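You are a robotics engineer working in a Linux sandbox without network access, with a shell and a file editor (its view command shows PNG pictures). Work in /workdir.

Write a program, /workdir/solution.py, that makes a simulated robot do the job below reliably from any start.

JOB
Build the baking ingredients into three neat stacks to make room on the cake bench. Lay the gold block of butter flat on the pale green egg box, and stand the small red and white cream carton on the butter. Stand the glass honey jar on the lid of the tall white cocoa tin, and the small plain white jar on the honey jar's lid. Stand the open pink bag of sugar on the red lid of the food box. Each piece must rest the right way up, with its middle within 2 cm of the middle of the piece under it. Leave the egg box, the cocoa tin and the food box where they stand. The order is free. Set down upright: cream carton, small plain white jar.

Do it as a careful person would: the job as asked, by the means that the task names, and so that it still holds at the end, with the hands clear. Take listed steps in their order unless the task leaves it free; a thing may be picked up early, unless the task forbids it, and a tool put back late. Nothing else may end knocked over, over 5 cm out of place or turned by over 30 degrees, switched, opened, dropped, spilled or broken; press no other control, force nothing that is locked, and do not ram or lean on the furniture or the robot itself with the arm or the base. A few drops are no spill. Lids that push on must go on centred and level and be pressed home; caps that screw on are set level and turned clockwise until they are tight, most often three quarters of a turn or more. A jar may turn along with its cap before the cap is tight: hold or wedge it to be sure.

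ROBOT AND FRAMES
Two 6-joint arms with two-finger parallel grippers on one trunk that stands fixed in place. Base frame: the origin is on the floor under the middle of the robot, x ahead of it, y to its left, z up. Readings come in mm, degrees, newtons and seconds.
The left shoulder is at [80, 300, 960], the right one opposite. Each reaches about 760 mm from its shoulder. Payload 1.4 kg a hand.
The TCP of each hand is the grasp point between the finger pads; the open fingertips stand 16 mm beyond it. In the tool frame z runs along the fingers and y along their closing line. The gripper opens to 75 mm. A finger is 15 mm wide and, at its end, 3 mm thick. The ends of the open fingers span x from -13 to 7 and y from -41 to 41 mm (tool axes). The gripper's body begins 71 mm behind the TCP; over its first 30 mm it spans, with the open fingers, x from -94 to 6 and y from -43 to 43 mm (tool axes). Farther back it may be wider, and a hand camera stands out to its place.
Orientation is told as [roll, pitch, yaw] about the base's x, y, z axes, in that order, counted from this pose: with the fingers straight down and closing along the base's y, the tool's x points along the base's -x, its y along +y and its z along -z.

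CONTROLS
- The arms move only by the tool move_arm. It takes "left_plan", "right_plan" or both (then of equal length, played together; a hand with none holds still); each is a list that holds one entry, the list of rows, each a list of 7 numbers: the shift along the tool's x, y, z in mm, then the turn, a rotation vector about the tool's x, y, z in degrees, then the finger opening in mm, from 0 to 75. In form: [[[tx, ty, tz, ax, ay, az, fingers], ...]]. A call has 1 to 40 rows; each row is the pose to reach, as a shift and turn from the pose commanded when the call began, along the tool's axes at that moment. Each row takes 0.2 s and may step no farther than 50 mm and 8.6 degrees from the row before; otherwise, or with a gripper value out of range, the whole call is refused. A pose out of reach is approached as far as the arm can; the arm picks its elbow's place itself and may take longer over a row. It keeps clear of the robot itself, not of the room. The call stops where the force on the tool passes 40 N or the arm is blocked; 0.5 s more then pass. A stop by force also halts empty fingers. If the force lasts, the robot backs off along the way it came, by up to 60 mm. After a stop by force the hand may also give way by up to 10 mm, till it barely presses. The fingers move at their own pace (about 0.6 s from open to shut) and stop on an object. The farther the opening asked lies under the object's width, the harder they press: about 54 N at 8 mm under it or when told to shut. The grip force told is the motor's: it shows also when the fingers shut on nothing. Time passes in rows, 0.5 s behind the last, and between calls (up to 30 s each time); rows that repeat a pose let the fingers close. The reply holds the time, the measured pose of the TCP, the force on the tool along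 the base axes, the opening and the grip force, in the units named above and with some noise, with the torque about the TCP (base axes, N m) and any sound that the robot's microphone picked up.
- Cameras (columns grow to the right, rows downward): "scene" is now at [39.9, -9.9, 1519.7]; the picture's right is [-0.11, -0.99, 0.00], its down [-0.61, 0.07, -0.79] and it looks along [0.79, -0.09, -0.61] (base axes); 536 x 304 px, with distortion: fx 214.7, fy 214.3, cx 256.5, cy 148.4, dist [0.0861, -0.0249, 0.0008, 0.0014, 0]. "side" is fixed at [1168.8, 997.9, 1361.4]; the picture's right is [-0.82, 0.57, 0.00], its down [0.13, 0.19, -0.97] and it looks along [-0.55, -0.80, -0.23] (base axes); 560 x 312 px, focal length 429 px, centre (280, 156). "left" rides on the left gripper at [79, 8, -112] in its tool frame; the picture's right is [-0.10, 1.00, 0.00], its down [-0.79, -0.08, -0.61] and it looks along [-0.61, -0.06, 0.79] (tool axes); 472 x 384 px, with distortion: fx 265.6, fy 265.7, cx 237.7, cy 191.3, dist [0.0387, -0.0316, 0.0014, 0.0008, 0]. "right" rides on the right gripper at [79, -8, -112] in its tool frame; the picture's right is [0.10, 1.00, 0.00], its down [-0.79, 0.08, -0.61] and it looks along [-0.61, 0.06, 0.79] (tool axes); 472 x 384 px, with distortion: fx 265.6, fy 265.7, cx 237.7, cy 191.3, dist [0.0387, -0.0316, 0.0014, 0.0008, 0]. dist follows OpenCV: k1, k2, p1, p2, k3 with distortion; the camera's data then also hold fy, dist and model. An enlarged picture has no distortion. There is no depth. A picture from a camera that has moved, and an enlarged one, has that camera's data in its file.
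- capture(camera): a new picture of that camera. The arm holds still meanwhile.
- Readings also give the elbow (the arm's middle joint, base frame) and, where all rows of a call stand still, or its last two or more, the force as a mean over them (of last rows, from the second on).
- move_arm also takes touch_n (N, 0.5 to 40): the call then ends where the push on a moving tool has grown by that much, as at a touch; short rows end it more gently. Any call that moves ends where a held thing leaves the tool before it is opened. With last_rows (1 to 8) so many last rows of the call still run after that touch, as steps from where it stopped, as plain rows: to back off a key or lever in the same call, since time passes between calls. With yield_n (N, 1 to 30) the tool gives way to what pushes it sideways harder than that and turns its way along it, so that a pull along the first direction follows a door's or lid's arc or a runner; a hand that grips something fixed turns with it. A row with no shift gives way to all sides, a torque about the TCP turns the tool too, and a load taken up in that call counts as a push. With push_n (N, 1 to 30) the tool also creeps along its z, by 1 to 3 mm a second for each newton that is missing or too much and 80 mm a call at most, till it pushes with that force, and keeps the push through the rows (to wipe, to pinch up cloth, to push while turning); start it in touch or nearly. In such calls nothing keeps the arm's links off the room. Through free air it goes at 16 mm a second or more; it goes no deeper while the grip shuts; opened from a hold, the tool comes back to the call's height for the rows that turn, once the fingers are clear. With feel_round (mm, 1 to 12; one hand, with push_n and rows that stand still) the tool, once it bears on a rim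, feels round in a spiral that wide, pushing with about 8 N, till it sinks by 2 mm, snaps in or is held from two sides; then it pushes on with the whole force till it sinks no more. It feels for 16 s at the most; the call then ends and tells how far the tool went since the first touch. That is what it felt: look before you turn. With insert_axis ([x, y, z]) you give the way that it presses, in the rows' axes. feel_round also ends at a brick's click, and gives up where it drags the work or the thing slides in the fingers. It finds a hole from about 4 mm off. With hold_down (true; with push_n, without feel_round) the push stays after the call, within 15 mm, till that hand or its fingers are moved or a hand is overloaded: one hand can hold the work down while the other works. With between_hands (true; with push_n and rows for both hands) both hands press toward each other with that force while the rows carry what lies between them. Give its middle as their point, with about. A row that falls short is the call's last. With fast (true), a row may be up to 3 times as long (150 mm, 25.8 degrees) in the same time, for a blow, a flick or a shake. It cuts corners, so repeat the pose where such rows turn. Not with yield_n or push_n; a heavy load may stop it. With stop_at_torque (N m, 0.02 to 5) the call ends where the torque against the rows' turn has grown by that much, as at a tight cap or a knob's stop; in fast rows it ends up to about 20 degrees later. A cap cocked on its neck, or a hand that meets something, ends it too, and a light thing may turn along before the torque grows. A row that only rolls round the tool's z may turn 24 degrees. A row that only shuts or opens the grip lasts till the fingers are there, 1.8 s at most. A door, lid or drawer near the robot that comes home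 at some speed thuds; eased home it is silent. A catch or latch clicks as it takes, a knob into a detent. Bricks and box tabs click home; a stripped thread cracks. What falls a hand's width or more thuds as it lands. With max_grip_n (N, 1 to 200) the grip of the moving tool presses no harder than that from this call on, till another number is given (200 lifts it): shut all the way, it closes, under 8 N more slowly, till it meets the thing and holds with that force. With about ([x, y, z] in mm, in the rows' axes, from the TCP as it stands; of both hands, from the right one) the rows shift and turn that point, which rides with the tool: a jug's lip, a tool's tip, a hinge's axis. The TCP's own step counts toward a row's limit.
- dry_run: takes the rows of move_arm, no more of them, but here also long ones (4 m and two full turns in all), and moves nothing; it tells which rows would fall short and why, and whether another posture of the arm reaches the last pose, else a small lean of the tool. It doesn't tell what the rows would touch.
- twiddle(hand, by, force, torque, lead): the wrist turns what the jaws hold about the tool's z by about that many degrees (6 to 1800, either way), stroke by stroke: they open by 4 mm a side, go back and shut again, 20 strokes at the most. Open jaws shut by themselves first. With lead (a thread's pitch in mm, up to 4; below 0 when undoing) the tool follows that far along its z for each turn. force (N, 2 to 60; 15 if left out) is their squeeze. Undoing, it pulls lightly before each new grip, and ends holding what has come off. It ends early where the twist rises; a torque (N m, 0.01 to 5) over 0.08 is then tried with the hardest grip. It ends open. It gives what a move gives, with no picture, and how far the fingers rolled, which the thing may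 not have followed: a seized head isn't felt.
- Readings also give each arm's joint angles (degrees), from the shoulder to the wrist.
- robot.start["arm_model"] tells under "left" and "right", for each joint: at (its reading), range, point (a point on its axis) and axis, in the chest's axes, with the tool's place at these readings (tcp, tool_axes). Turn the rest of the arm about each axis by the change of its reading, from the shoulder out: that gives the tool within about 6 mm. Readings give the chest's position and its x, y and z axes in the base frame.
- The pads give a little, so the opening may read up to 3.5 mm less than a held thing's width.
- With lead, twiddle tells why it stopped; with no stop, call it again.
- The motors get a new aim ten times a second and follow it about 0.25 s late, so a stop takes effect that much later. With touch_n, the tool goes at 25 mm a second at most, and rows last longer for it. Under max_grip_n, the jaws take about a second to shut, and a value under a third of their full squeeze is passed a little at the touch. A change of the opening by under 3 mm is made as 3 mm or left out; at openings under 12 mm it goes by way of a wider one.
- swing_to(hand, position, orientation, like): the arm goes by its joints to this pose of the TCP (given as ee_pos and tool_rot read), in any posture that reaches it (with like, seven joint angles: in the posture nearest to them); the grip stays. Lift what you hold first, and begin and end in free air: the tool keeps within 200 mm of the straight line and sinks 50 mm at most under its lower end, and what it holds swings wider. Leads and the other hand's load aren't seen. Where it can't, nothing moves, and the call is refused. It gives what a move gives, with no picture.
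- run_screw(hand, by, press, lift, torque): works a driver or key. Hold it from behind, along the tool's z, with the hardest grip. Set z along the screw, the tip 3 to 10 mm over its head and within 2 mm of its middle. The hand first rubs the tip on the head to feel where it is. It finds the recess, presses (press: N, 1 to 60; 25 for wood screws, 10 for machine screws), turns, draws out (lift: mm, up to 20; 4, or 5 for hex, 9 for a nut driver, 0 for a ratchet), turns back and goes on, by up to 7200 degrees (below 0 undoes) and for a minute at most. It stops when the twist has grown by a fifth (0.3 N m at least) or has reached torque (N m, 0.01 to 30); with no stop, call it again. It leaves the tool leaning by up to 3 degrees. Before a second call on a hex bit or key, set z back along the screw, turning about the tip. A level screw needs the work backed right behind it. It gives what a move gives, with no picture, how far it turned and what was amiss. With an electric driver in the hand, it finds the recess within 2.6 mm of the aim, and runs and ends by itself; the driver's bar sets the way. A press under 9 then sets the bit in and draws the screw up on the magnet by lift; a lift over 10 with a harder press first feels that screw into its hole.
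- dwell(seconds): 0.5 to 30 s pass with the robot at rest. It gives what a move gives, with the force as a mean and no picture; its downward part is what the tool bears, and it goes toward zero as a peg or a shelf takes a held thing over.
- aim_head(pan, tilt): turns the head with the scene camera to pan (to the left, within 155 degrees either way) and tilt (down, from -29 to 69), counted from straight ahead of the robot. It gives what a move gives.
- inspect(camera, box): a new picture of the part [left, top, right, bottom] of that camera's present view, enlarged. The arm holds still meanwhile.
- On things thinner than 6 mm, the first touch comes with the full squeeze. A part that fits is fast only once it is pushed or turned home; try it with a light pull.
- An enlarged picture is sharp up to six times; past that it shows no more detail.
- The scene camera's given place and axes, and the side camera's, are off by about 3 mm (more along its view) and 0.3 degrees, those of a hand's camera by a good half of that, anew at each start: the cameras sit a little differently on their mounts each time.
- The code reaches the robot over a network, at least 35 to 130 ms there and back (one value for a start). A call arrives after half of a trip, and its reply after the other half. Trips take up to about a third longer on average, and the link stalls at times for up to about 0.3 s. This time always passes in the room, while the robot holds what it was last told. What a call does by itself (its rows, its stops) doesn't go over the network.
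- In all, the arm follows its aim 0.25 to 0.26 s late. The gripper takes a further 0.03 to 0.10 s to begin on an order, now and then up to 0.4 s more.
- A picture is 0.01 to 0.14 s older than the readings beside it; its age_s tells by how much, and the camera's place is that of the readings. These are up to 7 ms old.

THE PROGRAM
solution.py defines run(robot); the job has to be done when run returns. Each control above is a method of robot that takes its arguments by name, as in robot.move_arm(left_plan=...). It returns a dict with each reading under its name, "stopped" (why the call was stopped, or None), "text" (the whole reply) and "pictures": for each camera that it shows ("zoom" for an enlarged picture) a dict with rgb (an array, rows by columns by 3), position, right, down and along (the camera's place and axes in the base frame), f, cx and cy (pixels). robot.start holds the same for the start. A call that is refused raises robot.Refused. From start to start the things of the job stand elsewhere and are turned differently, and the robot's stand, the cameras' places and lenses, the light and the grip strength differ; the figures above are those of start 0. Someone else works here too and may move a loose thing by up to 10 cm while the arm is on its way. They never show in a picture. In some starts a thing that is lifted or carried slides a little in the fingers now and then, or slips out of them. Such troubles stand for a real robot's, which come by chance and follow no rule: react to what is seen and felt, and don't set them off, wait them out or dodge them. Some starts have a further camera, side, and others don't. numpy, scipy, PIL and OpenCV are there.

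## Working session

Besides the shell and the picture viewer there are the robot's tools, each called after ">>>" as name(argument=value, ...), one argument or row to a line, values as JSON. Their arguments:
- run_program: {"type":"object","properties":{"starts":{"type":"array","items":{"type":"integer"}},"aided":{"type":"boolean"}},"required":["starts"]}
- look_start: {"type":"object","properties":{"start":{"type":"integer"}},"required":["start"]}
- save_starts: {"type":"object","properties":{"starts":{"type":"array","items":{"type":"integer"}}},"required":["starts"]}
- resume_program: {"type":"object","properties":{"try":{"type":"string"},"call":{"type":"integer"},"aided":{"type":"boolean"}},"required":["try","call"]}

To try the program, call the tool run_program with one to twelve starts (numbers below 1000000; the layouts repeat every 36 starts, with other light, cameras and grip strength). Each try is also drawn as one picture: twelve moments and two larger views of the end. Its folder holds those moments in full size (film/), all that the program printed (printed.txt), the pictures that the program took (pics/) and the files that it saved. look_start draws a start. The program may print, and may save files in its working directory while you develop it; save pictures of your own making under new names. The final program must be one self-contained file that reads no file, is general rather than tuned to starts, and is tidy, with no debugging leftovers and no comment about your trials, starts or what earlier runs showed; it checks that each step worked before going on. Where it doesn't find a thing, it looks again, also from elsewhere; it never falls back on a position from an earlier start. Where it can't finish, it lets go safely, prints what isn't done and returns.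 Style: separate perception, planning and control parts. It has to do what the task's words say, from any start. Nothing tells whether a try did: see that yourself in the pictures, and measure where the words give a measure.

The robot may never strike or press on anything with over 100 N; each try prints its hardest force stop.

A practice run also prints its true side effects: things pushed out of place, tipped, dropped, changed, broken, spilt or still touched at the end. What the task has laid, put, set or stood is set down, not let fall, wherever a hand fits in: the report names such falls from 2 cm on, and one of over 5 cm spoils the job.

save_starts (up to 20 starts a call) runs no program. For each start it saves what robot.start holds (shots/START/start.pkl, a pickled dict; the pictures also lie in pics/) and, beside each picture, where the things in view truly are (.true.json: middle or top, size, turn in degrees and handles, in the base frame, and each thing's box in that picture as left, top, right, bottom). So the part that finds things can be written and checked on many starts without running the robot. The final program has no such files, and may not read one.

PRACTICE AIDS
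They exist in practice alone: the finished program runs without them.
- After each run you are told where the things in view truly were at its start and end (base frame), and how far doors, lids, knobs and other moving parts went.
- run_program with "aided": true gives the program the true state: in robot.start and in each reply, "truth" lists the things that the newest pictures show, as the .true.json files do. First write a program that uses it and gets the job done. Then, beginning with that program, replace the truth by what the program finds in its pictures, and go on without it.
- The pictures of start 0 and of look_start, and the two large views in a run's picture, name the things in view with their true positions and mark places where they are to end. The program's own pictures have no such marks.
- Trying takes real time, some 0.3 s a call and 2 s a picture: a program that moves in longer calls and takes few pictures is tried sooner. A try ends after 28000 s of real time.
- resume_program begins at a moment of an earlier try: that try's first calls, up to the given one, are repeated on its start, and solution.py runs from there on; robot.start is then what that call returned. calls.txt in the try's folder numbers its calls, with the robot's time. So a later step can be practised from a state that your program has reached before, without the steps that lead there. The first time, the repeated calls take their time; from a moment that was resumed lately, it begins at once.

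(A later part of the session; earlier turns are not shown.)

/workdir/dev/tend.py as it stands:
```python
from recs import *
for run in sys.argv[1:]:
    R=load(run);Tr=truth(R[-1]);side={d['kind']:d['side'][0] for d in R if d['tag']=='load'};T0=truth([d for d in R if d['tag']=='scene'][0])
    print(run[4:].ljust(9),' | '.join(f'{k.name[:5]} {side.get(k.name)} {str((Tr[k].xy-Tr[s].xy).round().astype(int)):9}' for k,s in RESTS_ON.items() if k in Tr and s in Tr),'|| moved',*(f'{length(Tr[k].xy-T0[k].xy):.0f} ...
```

>>> run_program(
  starts=[72,73,59,58,87,93,83,42],
  aided=true,
)

```text
start 72: the program ran to its end; ended at 350 s after 225 calls; force stops 0; side effects: none; picture: runs/026_start72/film.png
truly, at the start (base frame, mm): butter pack middle [515.0, 21.0, 930.0], turned 0.0 degrees; egg box middle [551.0, 128.0, 945.0], turned 0.0 degrees; light cream carton middle [563.0, 272.0, 976.0], turned 133.0 degrees; honey jar middle [541.0, -211.0, 958.0], turned -40.0 degrees; lid middle [677.0, -300.0, 1030.0], turned 132.0 degrees; small jar middle [580.0, -330.0, 943.0], turned -90.0 degrees; lid middle [541.0, -211.0, 1002.0], turned -40.0 degrees; bag of sugar middle [526.0, -85.0, 979.0], turned 0.0 degrees; lid middle [710.0, -90.0, 969.0], turned -90.0 degrees; jar lid middle [580.0, -330.0, 973.0], turned -90.0 degrees; cocoa tin middle [677.0, -300.0, 973.0], turned 132.0 degrees; lid middle [563.0, 272.0, 1041.0], turned 133.0 degrees; top tool unit drawer middle [712.0, -335.0, 780.0], slid to 0.0 (shut 0.0, open 475.0); food box middle [710.0, -90.0, 940.0], turned -90.0 degrees; second tool unit drawer middle [712.0, -335.0, 636.0], slid to 0.0 (shut 0.0, open 475.0); left tin cupboard door middle [514.0, 414.0, 511.0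], turned to 0.0 degrees (shut 0.0, open 108.0)
truly, at the end (base frame, mm): butter pack middle [552.0, 127.0, 1000.0], turned -19.0 degrees; egg box middle [551.0, 128.0, 945.0], turned 0.0 degrees; light cream carton middle [550.0, 126.0, 1086.0], turned 162.0 degrees; honey jar middle [682.0, -301.0, 1087.0], turned -58.0 degrees; lid middle [677.0, -300.0, 1030.0], turned 132.0 degrees; small jar middle [691.0, -305.0, 1172.0], turned -84.0 degrees; lid middle [682.0, -301.0, 1132.0], turned -58.0 degrees; bag of sugar middle [711.0, -93.0, 1047.0], turned 18.0 degrees; lid middle [710.0, -90.0, 969.0], turned -90.0 degrees
truly, parts that move: top tool unit drawer slides from 0 (shut) to 475 (open) mm: 0 at the start, 0 to 0 on the way, 0 at the end; second tool unit drawer slides from 0 (shut) to 475 (open) mm: 0 at the start, 0 to 0 on the way, 0 at the end; left tin cupboard door turns from 0 (shut) to 108 (open) degrees: 0 at the start, 0 to 0 on the way, 0 at the end; turntable plate turns from 0 (shut) to 360 (open) degrees: 0 at the start, 0 to 0 on the way, 0 at the end

start 73: the program ran to its end; ended at 383 s after 256 calls; force stops 0; side effects: none; picture: runs/026_start73/film.png
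truly, at the start (base frame, mm): butter pack middle [494.0, 47.0, 930.0], turned 0.0 degrees; egg box middle [538.0, 161.0, 945.0], turned -176.0 degrees; light cream carton middle [452.0, 273.0, 976.0], turned -109.0 degrees; honey jar middle [424.0, -159.0, 958.0], turned -133.0 degrees; lid middle [573.0, -355.0, 1030.0], turned 156.0 degrees; small jar middle [480.0, -280.0, 943.0], turned -90.0 degrees; lid middle [424.0, -159.0, 1002.0], turned -133.0 degrees; bag of sugar middle [442.0, -57.0, 979.0], turned 0.0 degrees; lid middle [610.0, -40.0, 969.0], turned -90.0 degrees; jar lid middle [480.0, -280.0, 973.0], turned -90.0 degrees; lid middle [452.0, 273.0, 1041.0], turned -109.0 degrees; cocoa tin middle [573.0, -355.0, 973.0], turned 156.0 degrees; top tool unit drawer middle [612.0, -285.0, 780.0], slid to 0.0 (shut 0.0, open 475.0); second tool unit drawer middle [612.0, -285.0, 636.0], slid to 0.0 (shut 0.0, open 475.0); food box middle [610.0, -40.0, 940.0], turned -90.0 degrees; left tin cupboard door middle [414.0, 464.0, 511.0], turned to 0.0 degrees (shut 0.0, open 108.0)
truly, at the end (base frame, mm): butter pack middle [537.0, 161.0, 1000.0], turned 5.0 degrees; egg box middle [538.0, 161.0, 945.0], turned -176.0 degrees; light cream carton middle [534.0, 164.0, 1086.0], turned -110.0 degrees; honey jar middle [574.0, -354.0, 1087.0], turned -169.0 degrees; lid middle [573.0, -355.0, 1030.0], turned 156.0 degrees; small jar middle [575.0, -354.0, 1172.0], turned -102.0 degrees; lid middle [574.0, -354.0, 1132.0], turned -169.0 degrees; bag of sugar middle [609.0, -41.0, 1047.0], turned 30.0 degrees; lid middle [610.0, -40.0, 969.0], turned -90.0 degrees
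truly, parts that move: top tool unit drawer slides from 0 (shut) to 475 (open) mm: 0 at the start, 0 to 0 on the way, 0 at the end; second tool unit drawer slides from 0 (shut) to 475 (open) mm: 0 at the start, 0 to 0 on the way, 0 at the end; left tin cupboard door turns from 0 (shut) to 108 (open) degrees: 0 at the start, 0 to 0 on the way, 0 at the end; turntable plate turns from 0 (shut) to 360 (open) degrees: 0 at the start, 0 to 0 on the way, 0 at the end

start 59: the program ran to its end; ended at 426 s after 254 calls; force stops 0; side effects: none; picture: runs/026_start59/film.png
truly, at the start (base frame, mm): butter pack middle [515.0, 76.0, 930.0], turned 0.0 degrees; egg box middle [592.0, 243.0, 945.0], turned 52.0 degrees; light cream carton middle [451.0, 171.0, 976.0], turned -108.0 degrees; honey jar middle [530.0, -156.0, 958.0], turned 48.0 degrees; lid middle [617.0, -331.0, 1030.0], turned -79.0 degrees; small jar middle [530.0, -280.0, 943.0], turned -90.0 degrees; lid middle [530.0, -156.0, 1002.0], turned 48.0 degrees; bag of sugar middle [487.0, -39.0, 979.0], turned 0.0 degrees; lid middle [660.0, -40.0, 969.0], turned -90.0 degrees; jar lid middle [530.0, -280.0, 973.0], turned -90.0 degrees; lid middle [451.0, 171.0, 1041.0], turned -108.0 degrees; cocoa tin middle [617.0, -331.0, 973.0], turned -79.0 degrees; top tool unit drawer middle [662.0, -285.0, 780.0], slid to 0.0 (shut 0.0, open 475.0); right tin cupboard door middle [464.0, 166.0, 511.0], turned to 0.0 degrees (shut 0.0, open 108.0); second tool unit drawer middle [662.0, -285.0, 636.0], slid to 0.0 (shut 0.0, open 475.0); left tin cupboard door middle [464.0, 464.0, 511.0], turned to 0.0 degrees (shut 0.0, open 108.0)
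truly, at the end (base frame, mm): butter pack middle [590.0, 242.0, 1000.0], turned -6.0 degrees; egg box middle [592.0, 243.0, 945.0], turned 52.0 degrees; light cream carton middle [591.0, 240.0, 1086.0], turned -99.0 degrees; honey jar middle [615.0, -332.0, 1087.0], turned 29.0 degrees; lid middle [617.0, -331.0, 1030.0], turned -79.0 degrees; small jar middle [616.0, -335.0, 1172.0], turned -96.0 degrees; lid middle [615.0, -332.0, 1132.0], turned 29.0 degrees; bag of sugar middle [661.0, -42.0, 1047.0], turned 24.0 degrees; lid middle [660.0, -40.0, 969.0], turned -90.0 degrees
truly, parts that move: top tool unit drawer slides from 0 (shut) to 475 (open) mm: 0 at the start, 0 to 0 on the way, 0 at the end; right tin cupboard door turns from 0 (shut) to 108 (open) degrees: 0 at the start, 0 to 0 on the way, 0 at the end; second tool unit drawer slides from 0 (shut) to 475 (open) mm: 0 at the start, 0 to 0 on the way, 0 at the end; left tin cupboard door turns from 0 (shut) to 108 (open) degrees: 0 at the start, 0 to 0 on the way, 0 at the end; turntable plate turns from 0 (shut) to 360 (open) degrees: 0 at the start, 0 to 0 on the way, 0 at the end

start 58: the program ran to its end; ended at 375 s after 236 calls; force stops 0; side effects: none; picture: runs/026_start58/film.png
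truly, at the start (base frame, mm): butter pack middle [532.0, 153.0, 930.0], turned 0.0 degrees; egg box middle [680.0, 331.0, 945.0], turned 164.0 degrees; light cream carton middle [546.0, 332.0, 976.0], turned -172.0 degrees; honey jar middle [505.0, -139.0, 958.0], turned 103.0 degrees; lid middle [707.0, -171.0, 1030.0], turned -124.0 degrees; small jar middle [580.0, -230.0, 943.0], turned -90.0 degrees; lid middle [505.0, -139.0, 1002.0], turned 103.0 degrees; bag of sugar middle [582.0, -18.0, 979.0], turned 0.0 degrees; lid middle [710.0, 10.0, 969.0], turned -90.0 degrees; jar lid middle [580.0, -230.0, 973.0], turned -90.0 degrees; lid middle [546.0, 332.0, 1041.0], turned -172.0 degrees; top tool unit drawer middle [712.0, -235.0, 780.0], slid to 0.0 (shut 0.0, open 475.0); cocoa tin middle [707.0, -171.0, 973.0], turned -124.0 degrees; second tool unit drawer middle [712.0, -235.0, 636.0], slid to 0.0 (shut 0.0, open 475.0); right tin cupboard door middle [514.0, 216.0, 511.0], turned to 0.0 degrees (shut 0.0, open 108.0); food box middle [710.0, 10.0, 940.0], turned -90.0 degrees
truly, at the end (base frame, mm): butter pack middle [677.0, 328.0, 1000.0], turned 24.0 degrees; egg box middle [680.0, 331.0, 945.0], turned 164.0 degrees; light cream carton middle [675.0, 328.0, 1086.0], turned -174.0 degrees; honey jar middle [701.0, -174.0, 1087.0], turned 94.0 degrees; lid middle [707.0, -171.0, 1030.0], turned -124.0 degrees; small jar middle [700.0, -172.0, 1172.0], turned -78.0 degrees; lid middle [701.0, -174.0, 1132.0], turned 94.0 degrees; bag of sugar middle [716.0, 13.0, 1047.0], turned -23.0 degrees; lid middle [710.0, 10.0, 969.0], turned -90.0 degrees
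truly, parts that move: top tool unit drawer slides from 0 (shut) to 475 (open) mm: 0 at the start, 0 to 0 on the way, 0 at the end; second tool unit drawer slides from 0 (shut) to 475 (open) mm: 0 at the start, 0 to 0 on the way, 0 at the end; right tin cupboard door turns from 0 (shut) to 108 (open) degrees: 0 at the start, 0 to 0 on the way, 0 at the end; turntable plate turns from 0 (shut) to 360 (open) degrees: 0 at the start, 0 to 0 on the way, 0 at the end

start 87: the program ran to its end; ended at 345 s after 212 calls; force stops 0; side effects: none; picture: runs/026_start87/film.png
truly, at the start (base frame, mm): butter pack middle [595.0, 48.0, 930.0], turned 0.0 degrees; egg box middle [643.0, 297.0, 945.0], turned 113.0 degrees; light cream carton middle [508.0, 264.0, 976.0], turned 44.0 degrees; honey jar middle [584.0, -140.0, 958.0], turned -95.0 degrees; lid middle [693.0, -197.0, 1030.0], turned 144.0 degrees; small jar middle [580.0, -230.0, 943.0], turned -90.0 degrees; lid middle [584.0, -140.0, 1002.0], turned -95.0 degrees; bag of sugar middle [513.0, -50.0, 979.0], turned 0.0 degrees; lid middle [710.0, 10.0, 969.0], turned -90.0 degrees; jar lid middle [580.0, -230.0, 973.0], turned -90.0 degrees; lid middle [508.0, 264.0, 1041.0], turned 44.0 degrees; cocoa tin middle [693.0, -197.0, 973.0], turned 144.0 degrees; top tool unit drawer middle [712.0, -235.0, 780.0], slid to 0.0 (shut 0.0, open 475.0); second tool unit drawer middle [712.0, -235.0, 636.0], slid to 0.0 (shut 0.0, open 475.0); right tin cupboard door middle [514.0, 216.0, 511.0], turned to 0.0 degrees (shut 0.0, open 108.0); food box middle [710.0, 10.0, 940.0], turned -90.0 degrees
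truly, at the end (base frame, mm): butter pack middle [644.0, 301.0, 1000.0], turned -12.0 degrees; egg box middle [643.0, 297.0, 945.0], turned 113.0 degrees; light cream carton middle [646.0, 302.0, 1086.0], turned 6.0 degrees; honey jar middle [692.0, -198.0, 1087.0], turned -89.0 degrees; lid middle [693.0, -197.0, 1030.0], turned 144.0 degrees; small jar middle [697.0, -201.0, 1172.0], turned -84.0 degrees; lid middle [692.0, -198.0, 1132.0], turned -89.0 degrees; bag of sugar middle [712.0, 10.0, 1047.0], turned 24.0 degrees; lid middle [709.0, 10.0, 969.0], turned -90.0 degrees
truly, parts that move: top tool unit drawer slides from 0 (shut) to 475 (open) mm: 0 at the start, 0 to 0 on the way, 0 at the end; second tool unit drawer slides from 0 (shut) to 475 (open) mm: 0 at the start, 0 to 0 on the way, 0 at the end; right tin cupboard door turns from 0 (shut) to 108 (open) degrees: 0 at the start, 0 to 0 on the way, 0 at the end; turntable plate turns from 0 (shut) to 360 (open) degrees: 0 at the start, 0 to 0 on the way, 0 at the end

start 93: the program ran to its end; ended at 347 s after 218 calls; force stops 0; side effects: none; picture: runs/026_start93/film.png
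truly, at the start (base frame, mm): butter pack middle [646.0, 143.0, 930.0], turned 0.0 degrees; egg box middle [651.0, 324.0, 945.0], turned -173.0 degrees; light cream carton middle [509.0, 373.0, 976.0], turned -77.0 degrees; honey jar middle [576.0, -137.0, 958.0], turned -120.0 degrees; lid middle [681.0, -311.0, 1030.0], turned -175.0 degrees; small jar middle [580.0, -230.0, 943.0], turned -90.0 degrees; lid middle [576.0, -137.0, 1002.0], turned -120.0 degrees; bag of sugar middle [568.0, 18.0, 979.0], turned 0.0 degrees; lid middle [710.0, 10.0, 969.0], turned -90.0 degrees; jar lid middle [580.0, -230.0, 973.0], turned -90.0 degrees; lid middle [509.0, 373.0, 1041.0], turned -77.0 degrees; cocoa tin middle [681.0, -311.0, 973.0], turned -175.0 degrees; top tool unit drawer middle [712.0, -235.0, 780.0], slid to 0.0 (shut 0.0, open 475.0); second tool unit drawer middle [712.0, -235.0, 636.0], slid to 0.0 (shut 0.0, open 475.0); right tin cupboard door middle [514.0, 216.0, 511.0], turned to 0.0 degrees (shut 0.0, open 108.0); food box middle [710.0, 10.0, 940.0], turned -90.0 degrees
truly, at the end (base frame, mm): butter pack middle [649.0, 322.0, 1000.0], turned 12.0 degrees; egg box middle [651.0, 324.0, 945.0], turned -173.0 degrees; light cream carton middle [648.0, 324.0, 1086.0], turned -84.0 degrees; honey jar middle [682.0, -313.0, 1087.0], turned -126.0 degrees; lid middle [681.0, -311.0, 1030.0], turned -175.0 degrees; small jar middle [684.0, -313.0, 1172.0], turned -90.0 degrees; lid middle [682.0, -313.0, 1132.0], turned -126.0 degrees; bag of sugar middle [712.0, 16.0, 1047.0], turned -24.0 degrees; lid middle [710.0, 10.0, 969.0], turned -90.0 degrees
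truly, parts that move: top tool unit drawer slides from 0 (shut) to 475 (open) mm: 0 at the start, 0 to 0 on the way, 0 at the end; second tool unit drawer slides from 0 (shut) to 475 (open) mm: 0 at the start, 0 to 0 on the way, 0 at the end; right tin cupboard door turns from 0 (shut) to 108 (open) degrees: 0 at the start, 0 to 0 on the way, 0 at the end; turntable plate turns from 0 (shut) to 360 (open) degrees: 0 at the start, 0 to 0 on the way, 0 at the end

start 83: the program ran to its end; ended at 431 s after 268 calls; force stops 0; side effects: none; picture: runs/026_start83/film.png
truly, at the start (base frame, mm): butter pack middle [568.0, 35.0, 930.0], turned 0.0 degrees; egg box middle [639.0, 284.0, 945.0], turned -47.0 degrees; light cream carton middle [521.0, 133.0, 976.0], turned -106.0 degrees; honey jar middle [548.0, -163.0, 958.0], turned 137.0 degrees; lid middle [677.0, -337.0, 1030.0], turned 36.0 degrees; small jar middle [580.0, -280.0, 943.0], turned -90.0 degrees; lid middle [548.0, -163.0, 1002.0], turned 137.0 degrees; bag of sugar middle [555.0, -49.0, 979.0], turned 0.0 degrees; lid middle [710.0, -40.0, 969.0], turned -90.0 degrees; jar lid middle [580.0, -280.0, 973.0], turned -90.0 degrees; lid middle [521.0, 133.0, 1041.0], turned -106.0 degrees; cocoa tin middle [677.0, -337.0, 973.0], turned 36.0 degrees; top tool unit drawer middle [712.0, -285.0, 780.0], slid to 0.0 (shut 0.0, open 475.0); second tool unit drawer middle [712.0, -285.0, 636.0], slid to 0.0 (shut 0.0, open 475.0); food box middle [710.0, -40.0, 940.0], turned -90.0 degrees; right tin cupboard door middle [514.0, 166.0, 511.0], turned to 0.0 degrees (shut 0.0, open 108.0)
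truly, at the end (base frame, mm): butter pack middle [640.0, 285.0, 1000.0], turned 0.0 degrees; egg box middle [639.0, 284.0, 945.0], turned -48.0 degrees; light cream carton middle [639.0, 286.0, 1086.0], turned -90.0 degrees; honey jar middle [676.0, -339.0, 1087.0], turned 109.0 degrees; lid middle [677.0, -337.0, 1030.0], turned 36.0 degrees; small jar middle [675.0, -340.0, 1172.0], turned -96.0 degrees; lid middle [676.0, -339.0, 1132.0], turned 109.0 degrees; bag of sugar middle [711.0, -40.0, 1047.0], turned 24.0 degrees; lid middle [709.0, -40.0, 969.0], turned -90.0 degrees
truly, parts that move: top tool unit drawer slides from 0 (shut) to 475 (open) mm: 0 at the start, 0 to 0 on the way, 0 at the end; second tool unit drawer slides from 0 (shut) to 475 (open) mm: 0 at the start, 0 to 0 on the way, 0 at the end; right tin cupboard door turns from 0 (shut) to 108 (open) degrees: 0 at the start, 0 to 0 on the way, 0 at the end; turntable plate turns from 0 (shut) to 360 (open) degrees: 0 at the start, 0 to 0 on the way, 0 at the end

start 42: the program ran to its end; ended at 391 s after 237 calls; force stops 0; side effects: none; picture: runs/026_start42/film.png
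truly, at the start (base frame, mm): butter pack middle [513.0, 207.0, 930.0], turned 0.0 degrees; egg box middle [670.0, 284.0, 945.0], turned -109.0 degrees; light cream carton middle [509.0, 289.0, 976.0], turned -90.0 degrees; honey jar middle [519.0, -114.0, 958.0], turned 31.0 degrees; lid middle [684.0, -135.0, 1030.0], turned 80.0 degrees; small jar middle [580.0, -230.0, 943.0], turned -90.0 degrees; lid middle [519.0, -114.0, 1002.0], turned 31.0 degrees; bag of sugar middle [595.0, -16.0, 979.0], turned 0.0 degrees; lid middle [710.0, 10.0, 969.0], turned -90.0 degrees; jar lid middle [580.0, -230.0, 973.0], turned -90.0 degrees; lid middle [509.0, 289.0, 1041.0], turned -90.0 degrees; top tool unit drawer middle [712.0, -235.0, 780.0], slid to 0.0 (shut 0.0, open 475.0); cocoa tin middle [684.0, -135.0, 973.0], turned 80.0 degrees; second tool unit drawer middle [712.0, -235.0, 636.0], slid to 0.0 (shut 0.0, open 475.0); right tin cupboard door middle [514.0, 216.0, 511.0], turned to 0.0 degrees (shut 0.0, open 108.0); food box middle [710.0, 10.0, 940.0], turned -90.0 degrees
truly, at the end (base frame, mm): butter pack middle [677.0, 286.0, 1000.0], turned 48.0 degrees; egg box middle [670.0, 284.0, 945.0], turned -109.0 degrees; light cream carton middle [675.0, 287.0, 1086.0], turned -91.0 degrees; honey jar middle [683.0, -137.0, 1087.0], turned 25.0 degrees; lid middle [684.0, -135.0, 1030.0], turned 80.0 degrees; small jar middle [687.0, -139.0, 1172.0], turned -86.0 degrees; lid middle [683.0, -137.0, 1132.0], turned 25.0 degrees; bag of sugar middle [715.0, 13.0, 1047.0], turned -23.0 degrees; lid middle [710.0, 10.0, 969.0], turned -90.0 degrees
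truly, parts that move: top tool unit drawer slides from 0 (shut) to 475 (open) mm: 0 at the start, 0 to 0 on the way, 0 at the end; second tool unit drawer slides from 0 (shut) to 475 (open) mm: 0 at the start, 0 to 0 on the way, 0 at the end; right tin cupboard door turns from 0 (shut) to 108 (open) degrees: 0 at the start, 0 to 0 on the way, 0 at the end; turntable plate turns from 0 (shut) to 360 (open) degrees: 0 at the start, 0 to 0 on the way, 0 at the end
```

```bash
cd /workdir; export OMP_NUM_THREADS=1; cd dev; timeout 200 python3 tend.py ../runs/026_start* 2>&1 | cut -c1-220; cd ..; for r in runs/026_start*; do echo == $r; grep -E "Trying|Not done|Giving|Traceback|PARK|GONE|refused|stopped|END" $r/log.txt | cut -c1-200 | head -12; done
```

```text
uns/026_start42 bag o l [5 3]     | butte l [7 2]     | cream l [-2  1]   | honey r [-1 -2]   | small r [ 4 -2]   || moved 0 0 0
uns/026_start58 bag o l [6 3]     | butte l [-3 -3]   | cream l [-2  0]   | honey r [-6 -3]   | small r [-1  2]   || moved 0 0 0
uns/026_start59 bag o r [ 1 -2]   | butte l [-2 -1]   | cream l [ 1 -2]   | honey r [-2 -1]   | small r [ 1 -3]   || moved 0 0 0
uns/026_start72 bag o r [ 1 -3]   | butte l [ 1 -1]   | cream l [-2 -1]   | honey r [ 5 -1]   | small r [ 9 -4]   || moved 0 0 0
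uns/026_start73 bag o r [-1 -1]   | butte l [-1  0]   | cream l [-3  3]   | honey r [1 1]     | small r [1 0]     || moved 0 0 0
uns/026_start83 bag o r [2 0]     | butte l [1 1]     | cream l [-1  1]   | honey r [-1 -2]   | small r [-1 -1]   || moved 0 1 0
uns/026_start87 bag o r [3 0]     | butte l [1 4]     | cream l [2 1]     | honey r [-1 -1]   | small r [ 5 -3]   || moved 0 1 0
uns/026_start93 bag o l [2 6]     | butte l [-2 -2]   | cream l [-1  2]   | honey r [ 1 -2]   | small r [2 0]     || moved 0 0 0
== runs/026_start42
[ 304.8 #181] MOVE small jar:right grip[27.  0. 65.] pick[ 582.4 -230.4  937.     6. ] place[518.2   9.6 937.   36. ] cost 0.2 PARK
[ 390.2 #237] END cpu 77.773788861
== runs/026_start58
Trying again: the butter has been moved.
[ 374.2 #236] END cpu 78.397301034
== runs/026_start59
[ 231.7 #129] MOVE cream carton:left grip[75.  0. 65.] pick[455.4 171.9 985.  -20.4] place[470.1 -51.5 985.  -42. ] cost 0.0 PARK
[ 425.6 #254] END cpu 106.112837256
== runs/026_start72
[ 349.8 #225] END cpu 74.018461302
== runs/026_start73
      ! stopped stopped in row 13 (right hand): the held thing left the tool; the commanded pose is now the measured one
Trying again: the bag of sugar slipped out of the fingers.
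[ 382.7 #256] END cpu 85.300658919
== runs/026_start83
      ! stopped stopped in row 13 (right hand): the held thing left the tool; the commanded pose is now the measured one
Trying again: the bag of sugar slipped out of the fingers.
      ! stopped stopped in row 15 (right hand): the held thing left the tool; the commanded pose is now the measured one
Trying again: the bag of sugar slipped out of the fingers.
[ 430.0 #268] END cpu 80.043125628
== runs/026_start87
[ 344.9 #212] END cpu 69.78799499
== runs/026_start93
[ 346.8 #218] END cpu 69.230762792
```

View /workdir/runs/026_start72/film.png

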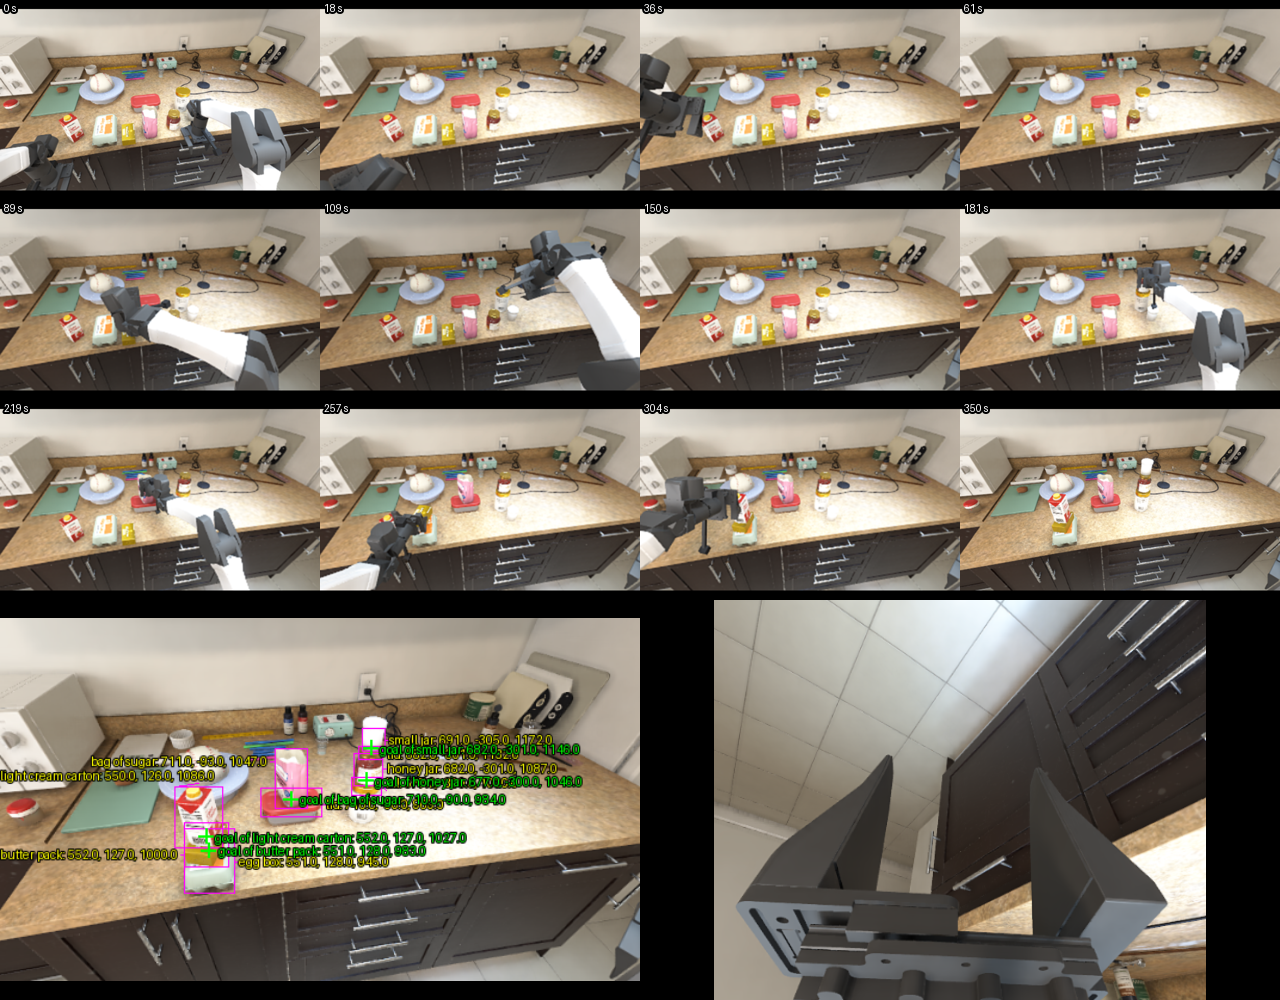

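```bash
cd /workdir; grep -n -B12 -A16 "left the tool" runs/026_start83/log.txt | cut -c1-230 | head -80
```

```text
46-[ 196.1 #98]  settled 2.7 F [2.2 7.1 6.6 4.7 3.3 2.8] b [ 1.8 -1.1 -0.  -1.8  1.7 -1. ]
47-[ 196.1 #103] REVIEW ~food  0.96 | ~cream 0.93 | ~bag o 0.93 | ~honey 0.93 | ~butte 0.92 | ~egg b 0.93 | ~small 0.95
48-[ 196.1 #103] CLOSE bag of sugar right [6.3 0.2 0. ]-0d lat -2.5 edges 0.39
49-[ 199.0 #104]   go 1 10.0 r at[500.8 -46.  995. ] err[ 0.7 -2.4 -4.8 -0.4  0.8  0. ] dq[-0.3  0.7 -0.4  0.1 -0.5 -0.1] gap 4  open 75.0 f[-2.7 -2.6  0.5]
50-[ 200.0 #105]   go 1 10.0 r at[501.2 -48.7 988.1] err[ 0.3  0.3  2.1 -0.1 -0.  -0.3] dq[-0.1  0.5  0.1  0.8 -0.   0.1] gap 8  open 75.0 f[0.3 0.1 1.5]
51-[ 201.0 #106]   go 1 10.0 r at[501.4 -50.1 988.2] err[ 0.1  1.8  2.   0.4 -0.2  0.3] dq[ 0.2 -0.8 -0.6  0.7  0.2  0.2] gap 9  open 75.0 f[ 1.2 -0.7 -2.9]
52-[ 202.0 #107]   go 1 10.0 r at[502.  -49.  991.1] err[-0.5  0.6 -0.8  0.2 -0.1  0.1] dq[ 0.2 -0.6 -0.4 -0.1 -0.2  0.2] gap 8  open 75.0 f[ 0.4  0.2 -2. ]
53-[ 202.0 #107]  settled 1.2 F [3.8 7.4 3.6 4.6 3.  2.2] b [ 1.2 -1.1 -0.9  2.1  0.7  0.1]
54-[ 204.8 #108]   go 1 10.0 r at[559.7 -48.5 984. ] err[ 1.5 -0.3  1.  -0.3 -0.4  0.3] dq[-0.3  0.7 -0.5  0.  -0.5 -0.8] gap 5  open 75.0 f[-4.  -2.1 -0.1]
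55-[ 204.8 #108]  settled 1.9 F [4.6 8.  3.7 1.8 4.7 5.1] b [ 0.7 -0.6 -1.   0.2 -0.4 -1.8]
56-[ 206.4 #109]  fingers (0.0,) {'max_grip_n': 50} r at[560.7 -46.4 983.3] err[ 0.5 -2.5  1.7  0.2 -0.3 -0.7] dq[-0.2  0.5 -0.4  0.5  0.4 -0.1] gap 4  open 59.5 f[-3.7 -2.7  0.3] 51.1
57-      truth bag of sugar: [555.0, -50.0, 979.0] -> [554.0, -47.0, 979.0] foot 910.0 yaw 0.0 tilt 0
58:      ! stopped stopped in row 13 (right hand): the held thing left the tool; the commanded pose is now the measured one
59-[ 213.1 #113]  fingers (75.0,) {} r at[ 562.9  -48.  1139.4] err[-0.1  0.1  4.1  0.2 -0.2 -0.2] dq[ 0.2 -0.1 -0.8  0.7  0.4  0.1] gap 5  open 75.0 f[-0.5 -0.2 -0.8] 0.1
60-[ 216.3 #114]   go 1 10.0 r at[ 482.5  -45.6 1146.8] err[ 0.8 -0.6 -0.5  0.3  0.  -0.3] dq[ 0.2 -0.7  0.2  0.6  0.5  0.5] gap 4  open 75.0 f[ 2.5  1.4 -1.1]
61-Trying again: the bag of sugar slipped out of the fingers.
62-[ 222.0 #115]   go 1 42.0 r at[ 128.7 -518.5 1027.9] err[ 1.3 -1.5  2.1 -0.8 -0.8 -0. ] dq[-0.3  0.3 -0.6  0.3  0.  -0.3] gap 2  open 75.0 f[ 0.4  3.1 -2.4]
63-[ 222.8 #122] SURVEY ~honey 1.00 | ~food  1.00 | ~cream 1.00 | follow bag o [6.9 2.6 0. ]-0d | ~butte 1.00 | ~egg b 1.00 | ~small 1.00
64-[ 222.8 #122] MOVE bag of sugar:right grip[75.  0. 85.] pick[560.9 -44.4 985.   -0.4] place[ 717.3  -36.6 1053.    24. ] cost 1.3
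65-[ 232.0 #123]   go 2 42.0 r at[483.2 -46.2 994.2] err[-2.   2.4 -2.2 -0.5  0.4  0.6] dq[-0.2  0.3 -0.6  1.  -0.5  0.4] gap 3  open 75.0 f[-3.3 -2.5  0.4]
66-[ 233.0 #124]   go 1 10.0 r at[481.  -43.5 992.7] err[ 0.2 -0.3 -0.7 -0.1  0.1  0. ] dq[ 0.2 -0.1  0.   0.8 -0.4 -0. ] gap 3  open 75.0 f[-0.1 -0.8  0.6]
67-[ 233.0 #124]  settled 0.8 F [2.5 5.2 4.  5.6 3.  4. ] b [ 1.2 -1.8 -1.5  2.8 -1.6  0.7]
68-[ 233.0 #129] REVIEW ~food  0.96 | ~cream 0.93 | ~bag o 0.93 | ~honey 0.93 | ~butte 0.92 | ~egg b 0.93 | ~small 0.95
69-[ 233.0 #129] CLOSE bag of sugar right [6.9 2.  0. ]-0d lat -0.6 edges 0.39
70-[ 236.0 #130]   go 1 10.0 r at[500.  -42.7 993. ] err[ 1.1 -1.8 -2.8 -0.3  0.3 -0.1] dq[-0.3  0.6 -0.4 -0.3 -0.6 -0.3] gap 3  open 75.0 f[-2.7 -2.5  0.5]
71-[ 237.0 #131]   go 1 10.0 r at[502.3 -43.7 991.5] err[-1.2 -0.8 -1.2 -0.2  0.2 -0.5] dq[0.  0.5 0.2 0.4 0.1 0. ] gap 7  open 75.0 f[0.7 0.2 2.2]
72-[ 238.0 #132]   go 1 10.0 r at[501.9 -44.  990.9] err[-0.8 -0.5 -0.6 -0.1  0.1 -0.3] dq[ 0.3 -0.1  0.1  0.9  0.4  0.4] gap 4  open 75.0 f[ 1.6  0.5 -0.8]
73-[ 238.0 #132]  settled 1.1 F [3.5 6.3 3.6 6.  2.9 4.4] b [ 1.2 -1.  -0.9  3.4  1.1  0.8]
74-[ 240.8 #133]   go 1 10.0 r at[559.  -45.4 982.4] err[ 1.9  0.4  2.6  0.7 -0.6  0.1] dq[-0.2  0.6 -0.6  0.1 -0.4 -0.1] gap 3  open 75.0 f[-4.2 -2.8  1. ]
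75-[ 241.8 #134]   go 1 10.0 r at[560.2 -45.7 983.6] err[ 0.7  0.7  1.4  0.  -0.4  0.1] dq[-0.2  0.4 -0.5 -0.7 -0.4  0.1] gap 4  open 75.0 f[-2.8 -1.6  0.4]
76-[ 241.8 #134]  settled 1.7 F [4.3 6.9 4.3 5.3 4.6 2. ] b [ 0.7 -0.6 -1.4 -0.7 -0.1  0.4]
77-[ 243.4 #135]  fingers (0.0,) {'max_grip_n': 50} r at[560.3 -44.2 984. ] err[ 0.5 -0.8  1.  -0.  -0.3 -0.3] dq[-0.2  0.5 -0.5 -0.6  0.1  0.3] gap 3  open 59.5 f[-2.9 -2.1  0.1] 51.6
78-      truth bag of sugar: [554.0, -48.0, 979.0] -> [557.0, -43.0, 979.0] foot 910.0 yaw 1.0 tilt 0
79:      ! stopped stopped in row 15 (right hand): the held thing left the tool; the commanded pose is now the measured one
80-[ 250.4 #139]  fingers (75.0,) {} r at[ 567.   -54.8 1145.2] err[ 0.4 -3.4  9.9  0.5 -1.   0.1] dq[-0.2 -0.7 -0.5  0.3 -0.4 -0.1] gap 10  open 74.9 f[ 0.4  1.3 -1.1] 0.1
81-[ 253.8 #140]   go 1 10.0 r at[ 487.3  -60.4 1152.1] err[ 0.3 -1.1  0.   0.1 -0.2 -0.1] dq[ 0.2 -0.8  0.5  0.6  0.3  0.5] gap 4  open 74.9 f[3.1 2.7 1.8]
82-Trying again: the bag of sugar slipped out of the fingers.
83-[ 259.6 #141]   go 1 42.0 r at[ 128.4 -519.  1029.6] err[ 1.6 -1.   0.4 -0.6 -0.7 -0.1] dq[-0.1  0.2 -0.3  0.1  0.  -0.2] gap 1  open 74.9 f[ 0.3  2.8 -2.9]
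84-[ 260.4 #148] SURVEY ~honey 1.00 | ~food  1.00 | ~cream 1.00 | follow bag o [6.  2.2 0. ]-0d | ~butte 1.00 | ~egg b 1.00 | ~small 1.00
85-[ 260.4 #148] MOVE small jar:right grip[27.  0. 80.] pick[ 586.6 -277.3  937.     0. ] place[ 682.6 -336.1 1163.5   -6. ] cost 2.9
86-[ 268.9 #149]   go 2 42.0 r at[ 506.1 -275.8  950.3] err[ 1.7 -1.5  0.6 -0.2 -0.3 -0.3] dq[ 0.1  0.7  0.2 -0.7  0.2  0.2] gap 4  open 74.9 f[ 0.  -0.6  2.3]
87-[ 268.9 #149]  settled 2.3 F [2.8 7.  3.1 4.3 1.8 2.9] b [ 0.4 -1.2 -0.  -1.1  0.4  0.5]
88-[ 268.9 #154] REVIEW ~food  0.96 | ~cream 0.93 | ~bag o 0.93 | ~honey 0.93 | ~butte 0.91 | ~egg b 0.93 | ~small 0.95
89-[ 268.9 #154] CLOSE small jar right [6.6 2.7 0. ] lat 0.0 edges 0.16
90-[ 271.9 #155]   go 1 10.0 r at[ 527.4 -275.5  947.2] err[ 0.1 -1.8  0.2  0.   0.1 -0.2] dq[-0.3  0.5 -0.3 -0.3 -0.2 -0.2] gap 3  open 74.9 f[-2.9  0.8  0.3]
91-[ 272.9 #156]   go 1 10.0 r at[ 526.8 -276.7  946. ] err[ 0.7 -0.6  1.4  0.1 -0.4 -0.1] dq[-0.4 -0.5 -0.1 -0.2 -0.2  0.2] gap 6  open 74.9 f[-0.6  1.1 -2.2]
92-[ 273.9 #157]   go 1 10.0 r at[ 526.8 -277.1  946. ] err[ 0.7 -0.2  1.5  0.1 -0.4  0.1] dq[-0.4  0.1 -0.  -0.7 -0.3  0.1] gap 3  open 74.9 f[-1.3  0.6  0.2]
93-[ 274.9 #158]   go 1 10.0 r at[ 528.1 -277.8  948.9] err[-0.6  0.4 -1.5 -0.1  0.4  0. ] dq[-0.2 -0.1 -0.1 -0.1 -0.   0. ] gap 2  open 74.9 f[0.  1.2 1. ]
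94-[ 275.9 #159]   go 1 10.0 r at[ 527.5 -278.2  947.6] err[-0.   0.9 -0.2 -0.1  0.1  0.2] dq[ 0.1 -0.3 -0.1  0.  -0.1 -0.1] gap 3  open 74.9 f[ 1.  -0.8 -1.4]
95-[ 275.9 #159]  settled 0.9 F [4.6 6.5 3.3 1.3 1.5 2.8] b [-0.6 -1.4 -0.2 -1.1  0.2  0.5]
```

```bash
cd /workdir; grep -n -B10 -A14 "left the tool" runs/026_start73/log.txt | cut -c1-230 | head -40; grep -h "left the tool" -A3 runs/02[0-6]*/log.txt | grep -E "Trying|stopped" | cut -c1-120 | paste - - | awk '{$1=$1};1' | cut -c1-200
```

```text
52-[ 203.2 #108]  settled 1.6 F [3.3 3.7 3.3 0.5 2.  1.4] b [ 2.4  0.   1.8 -1.9  0.4 -0.3]
53-[ 203.2 #115] REVIEW ~food  0.86 | ~cream 0.82 | ~bag o 0.83 | ~honey 0.79 | ~butte 0.77 | ~egg b 0.81 | ~small 0.84
54-[ 203.2 #115] CLOSE bag of sugar right [-3.5  2.   0. ]-0d lat 0.5 edges 0.36
55-[ 206.2 #116]   go 1 10.0 r at[376.4 -54.4 987.4] err[ 2.3 -0.4  2.8  0.3 -0.1 -0.2] dq[-0.3  0.2 -0.6  0.1 -0.2 -0.1] gap 3  open 74.9 f[-2.7 -1.8  0.7]
56-[ 207.2 #117]   go 1 10.0 r at[379.5 -54.3 990.9] err[-0.7 -0.4 -0.7 -0.2  0.1  0.1] dq[-0.1 -0.4 -0.3  0.  -0.1 -0.1] gap 4  open 74.9 f[ 0.7 -1.  -2.3]
57-[ 207.2 #117]  settled 1.1 F [4.6 3.5 4.7 1.  2.5 1.4] b [ 1.5 -0.6  0.8 -0.7  0.1 -0.3]
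58-[ 209.9 #118]   go 1 10.0 r at[437.3 -55.6 984.4] err[ 1.2  0.6  0.6 -0.  -0.3  0.1] dq[-0.2  0.5 -0.5 -0.8 -0.3 -0.5] gap 4  open 74.9 f[-4.2 -2.3  0.6]
59-[ 209.9 #118]  settled 1.5 F [4.9 4.7 5.3 3.8 3.  3.2] b [ 1.3  0.2  0.4 -2.6 -0.3 -1.5]
60-[ 211.9 #119]  fingers (0.0,) {'max_grip_n': 50} r at[438.5 -54.5 984.6] err[-0.  -0.5  0.4 -0.1 -0.  -0. ] dq[-0.2  0.2 -0.3 -0.1 -0.2 -0.2] gap 2  open 59.4 f[-2.7  0.   0.6] 49.1
61-      truth bag of sugar: [442.0, -57.0, 979.0] -> [446.0, -52.0, 979.0] foot 910.0 yaw 0.0 tilt 0
62:      ! stopped stopped in row 13 (right hand): the held thing left the tool; the commanded pose is now the measured one
63-[ 218.1 #123]  fingers (75.0,) {} r at[ 442.8  -46.2 1098.4] err[ 2.1 -2.7  7.3  0.6 -0.4 -0.2] dq[-0.2 -0.5 -0.6  0.4 -0.2  0.1] gap 7  open 74.9 f[-0.3  1.  -1.3] 0.2
64-[ 221.3 #124]   go 1 10.0 r at[ 363.2  -46.4 1105.2] err[-0.1 -1.2  0.1  0.1  0.2 -0.2] dq[ 0.4 -0.5  0.4  0.7  0.3  0.6] gap 3  open 74.9 f[1.6 2.6 0.9]
65-Trying again: the bag of sugar slipped out of the fingers.
66-[ 226.6 #125]   go 1 42.0 r at[ 129.9 -518.8 1030.1] err[ 0.1 -1.2 -0.1 -0.2 -0.3 -0. ] dq[-0.3  0.2 -0.3  0.2  0.2 -0.3] gap 2  open 74.9 f[ 1.1  4.  -1.6]
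67-[ 227.3 #134] SURVEY ~honey 1.00 | ~food  0.99 | ~cream 1.00 | follow bag o [-4.1  1.5  0. ]-1d | ~butte 1.00 | ~egg b 1.00 | ~small 0.99
68-[ 227.3 #134] MOVE bag of sugar:right grip[75.  0. 85.] pick[441.9 -50.5 985.   -1. ] place[ 606.3  -36.6 1053.    30. ] cost 2.2
69-[ 237.2 #135]   go 2 42.0 r at[365.3 -53.4 990.6] err[-3.1  4.4  1.4  0.5 -0.3  0.2] dq[ 0.3  0.4 -0.7 -0.3  0.4 -0. ] gap 4  open 74.9 f[-2.8 -3.1 -0.6]
70-[ 238.2 #136]   go 1 10.0 r at[364.  -48.8 991.9] err[-1.8 -0.2  0.1 -0.5 -0.1  0.3] dq[ 0.5  0.2 -0.2 -0.7  0.2 -0.3] gap 4  open 74.9 f[-0.2 -1.7 -0.7]
71-[ 238.2 #136]  settled 1.8 F [2.4 3.8 3.5 4.4 0.7 0.5] b [ 4.1 -1.3  0.6 -0.7  2.1 -0.2]
72-[ 238.2 #143] REVIEW ~food  0.86 | ~cream 0.81 | ~bag o 0.82 | ~honey 0.79 | ~butte 0.77 | ~egg b 0.81 | ~small 0.84
73-[ 238.2 #143] CLOSE bag of sugar right [-4.1  1.9  0. ]-1d lat 0.4 edges 0.35
74-[ 241.4 #144]   go 1 10.0 r at[379.6 -47.3 990.2] err[ 2.6 -1.7  0.  -0.2  0.2  0.1] dq[-0.3  0.1 -0.4 -0.1 -0.5 -0.2] gap 3  open 74.9 f[-2.5 -1.4  0.5]
75-[ 242.3 #145]   go 1 10.0 r at[380.7 -47.6 989.3] err[ 1.4 -1.4  0.9  0.  -0.2 -0.4] dq[-0.4 -0.4 -0.3  0.1 -0.2 -0.3] gap 5  open 74.9 f[-0.6 -2.4 -1.4]
76-[ 243.3 #146]   go 1 10.0 r at[381.6 -49.6 989.4] err[ 0.6  0.6  0.8  0.  -0.1  0.1] dq[-0.4 -0.1 -0.3 -0.3  0.1 -0.5] gap 5  open 74.9 f[-1.1  0.4 -2. ]
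! stopped stopped in row 13 (left hand): the held thing left the tool; the commanded pose is now the measured one Trouble: the left arm stopped: stopped in row 13 (left hand): the held thing left the 
! stopped stopped in row 14 (right hand): the held thing left the tool; the commanded pose is now the measured one ! stopped stopped in row 18 (right hand): the held thing left the tool; the commanded
! stopped stopped in row 11 (right hand): the held thing left the tool; the commanded pose is now the measured one ! stopped stopped in row 13 (left hand): the held thing left the tool; the commanded 
! stopped stopped in row 12 (left hand): the held thing left the tool; the commanded pose is now the measured one ! stopped stopped in row 13 (right hand): the held thing left the tool; the commanded 
Trying again: the bag of sugar slipped out of the fingers. ! stopped stopped in row 12 (right hand): the held thing left the tool; the commanded pose is now the measured one
Trying again: the honey jar slipped out of the fingers. ! stopped stopped in row 4 (left hand): the held thing left the tool; the commanded pose is now the measured one
Trying again: the cream carton slipped out of the fingers. ! stopped stopped in row 13 (left hand): the held thing left the tool; the commanded pose is now the measured one
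Trying again: the bag of sugar slipped out of the fingers. ! stopped stopped in row 11 (left hand): the held thing left the tool; the commanded pose is now the measured one
Trying again: the butter slipped out of the fingers. ! stopped stopped in row 13 (right hand): the held thing left the tool; the commanded pose is now the measured one
Trying again: the bag of sugar slipped out of the fingers. ! stopped stopped in row 13 (right hand): the held thing left the tool; the commanded pose is now the measured one
Trying again: the bag of sugar slipped out of the fingers. ! stopped stopped in row 15 (right hand): the held thing left the tool; the commanded pose is now the measured one
Trying again: the bag of sugar slipped out of the fingers.
```

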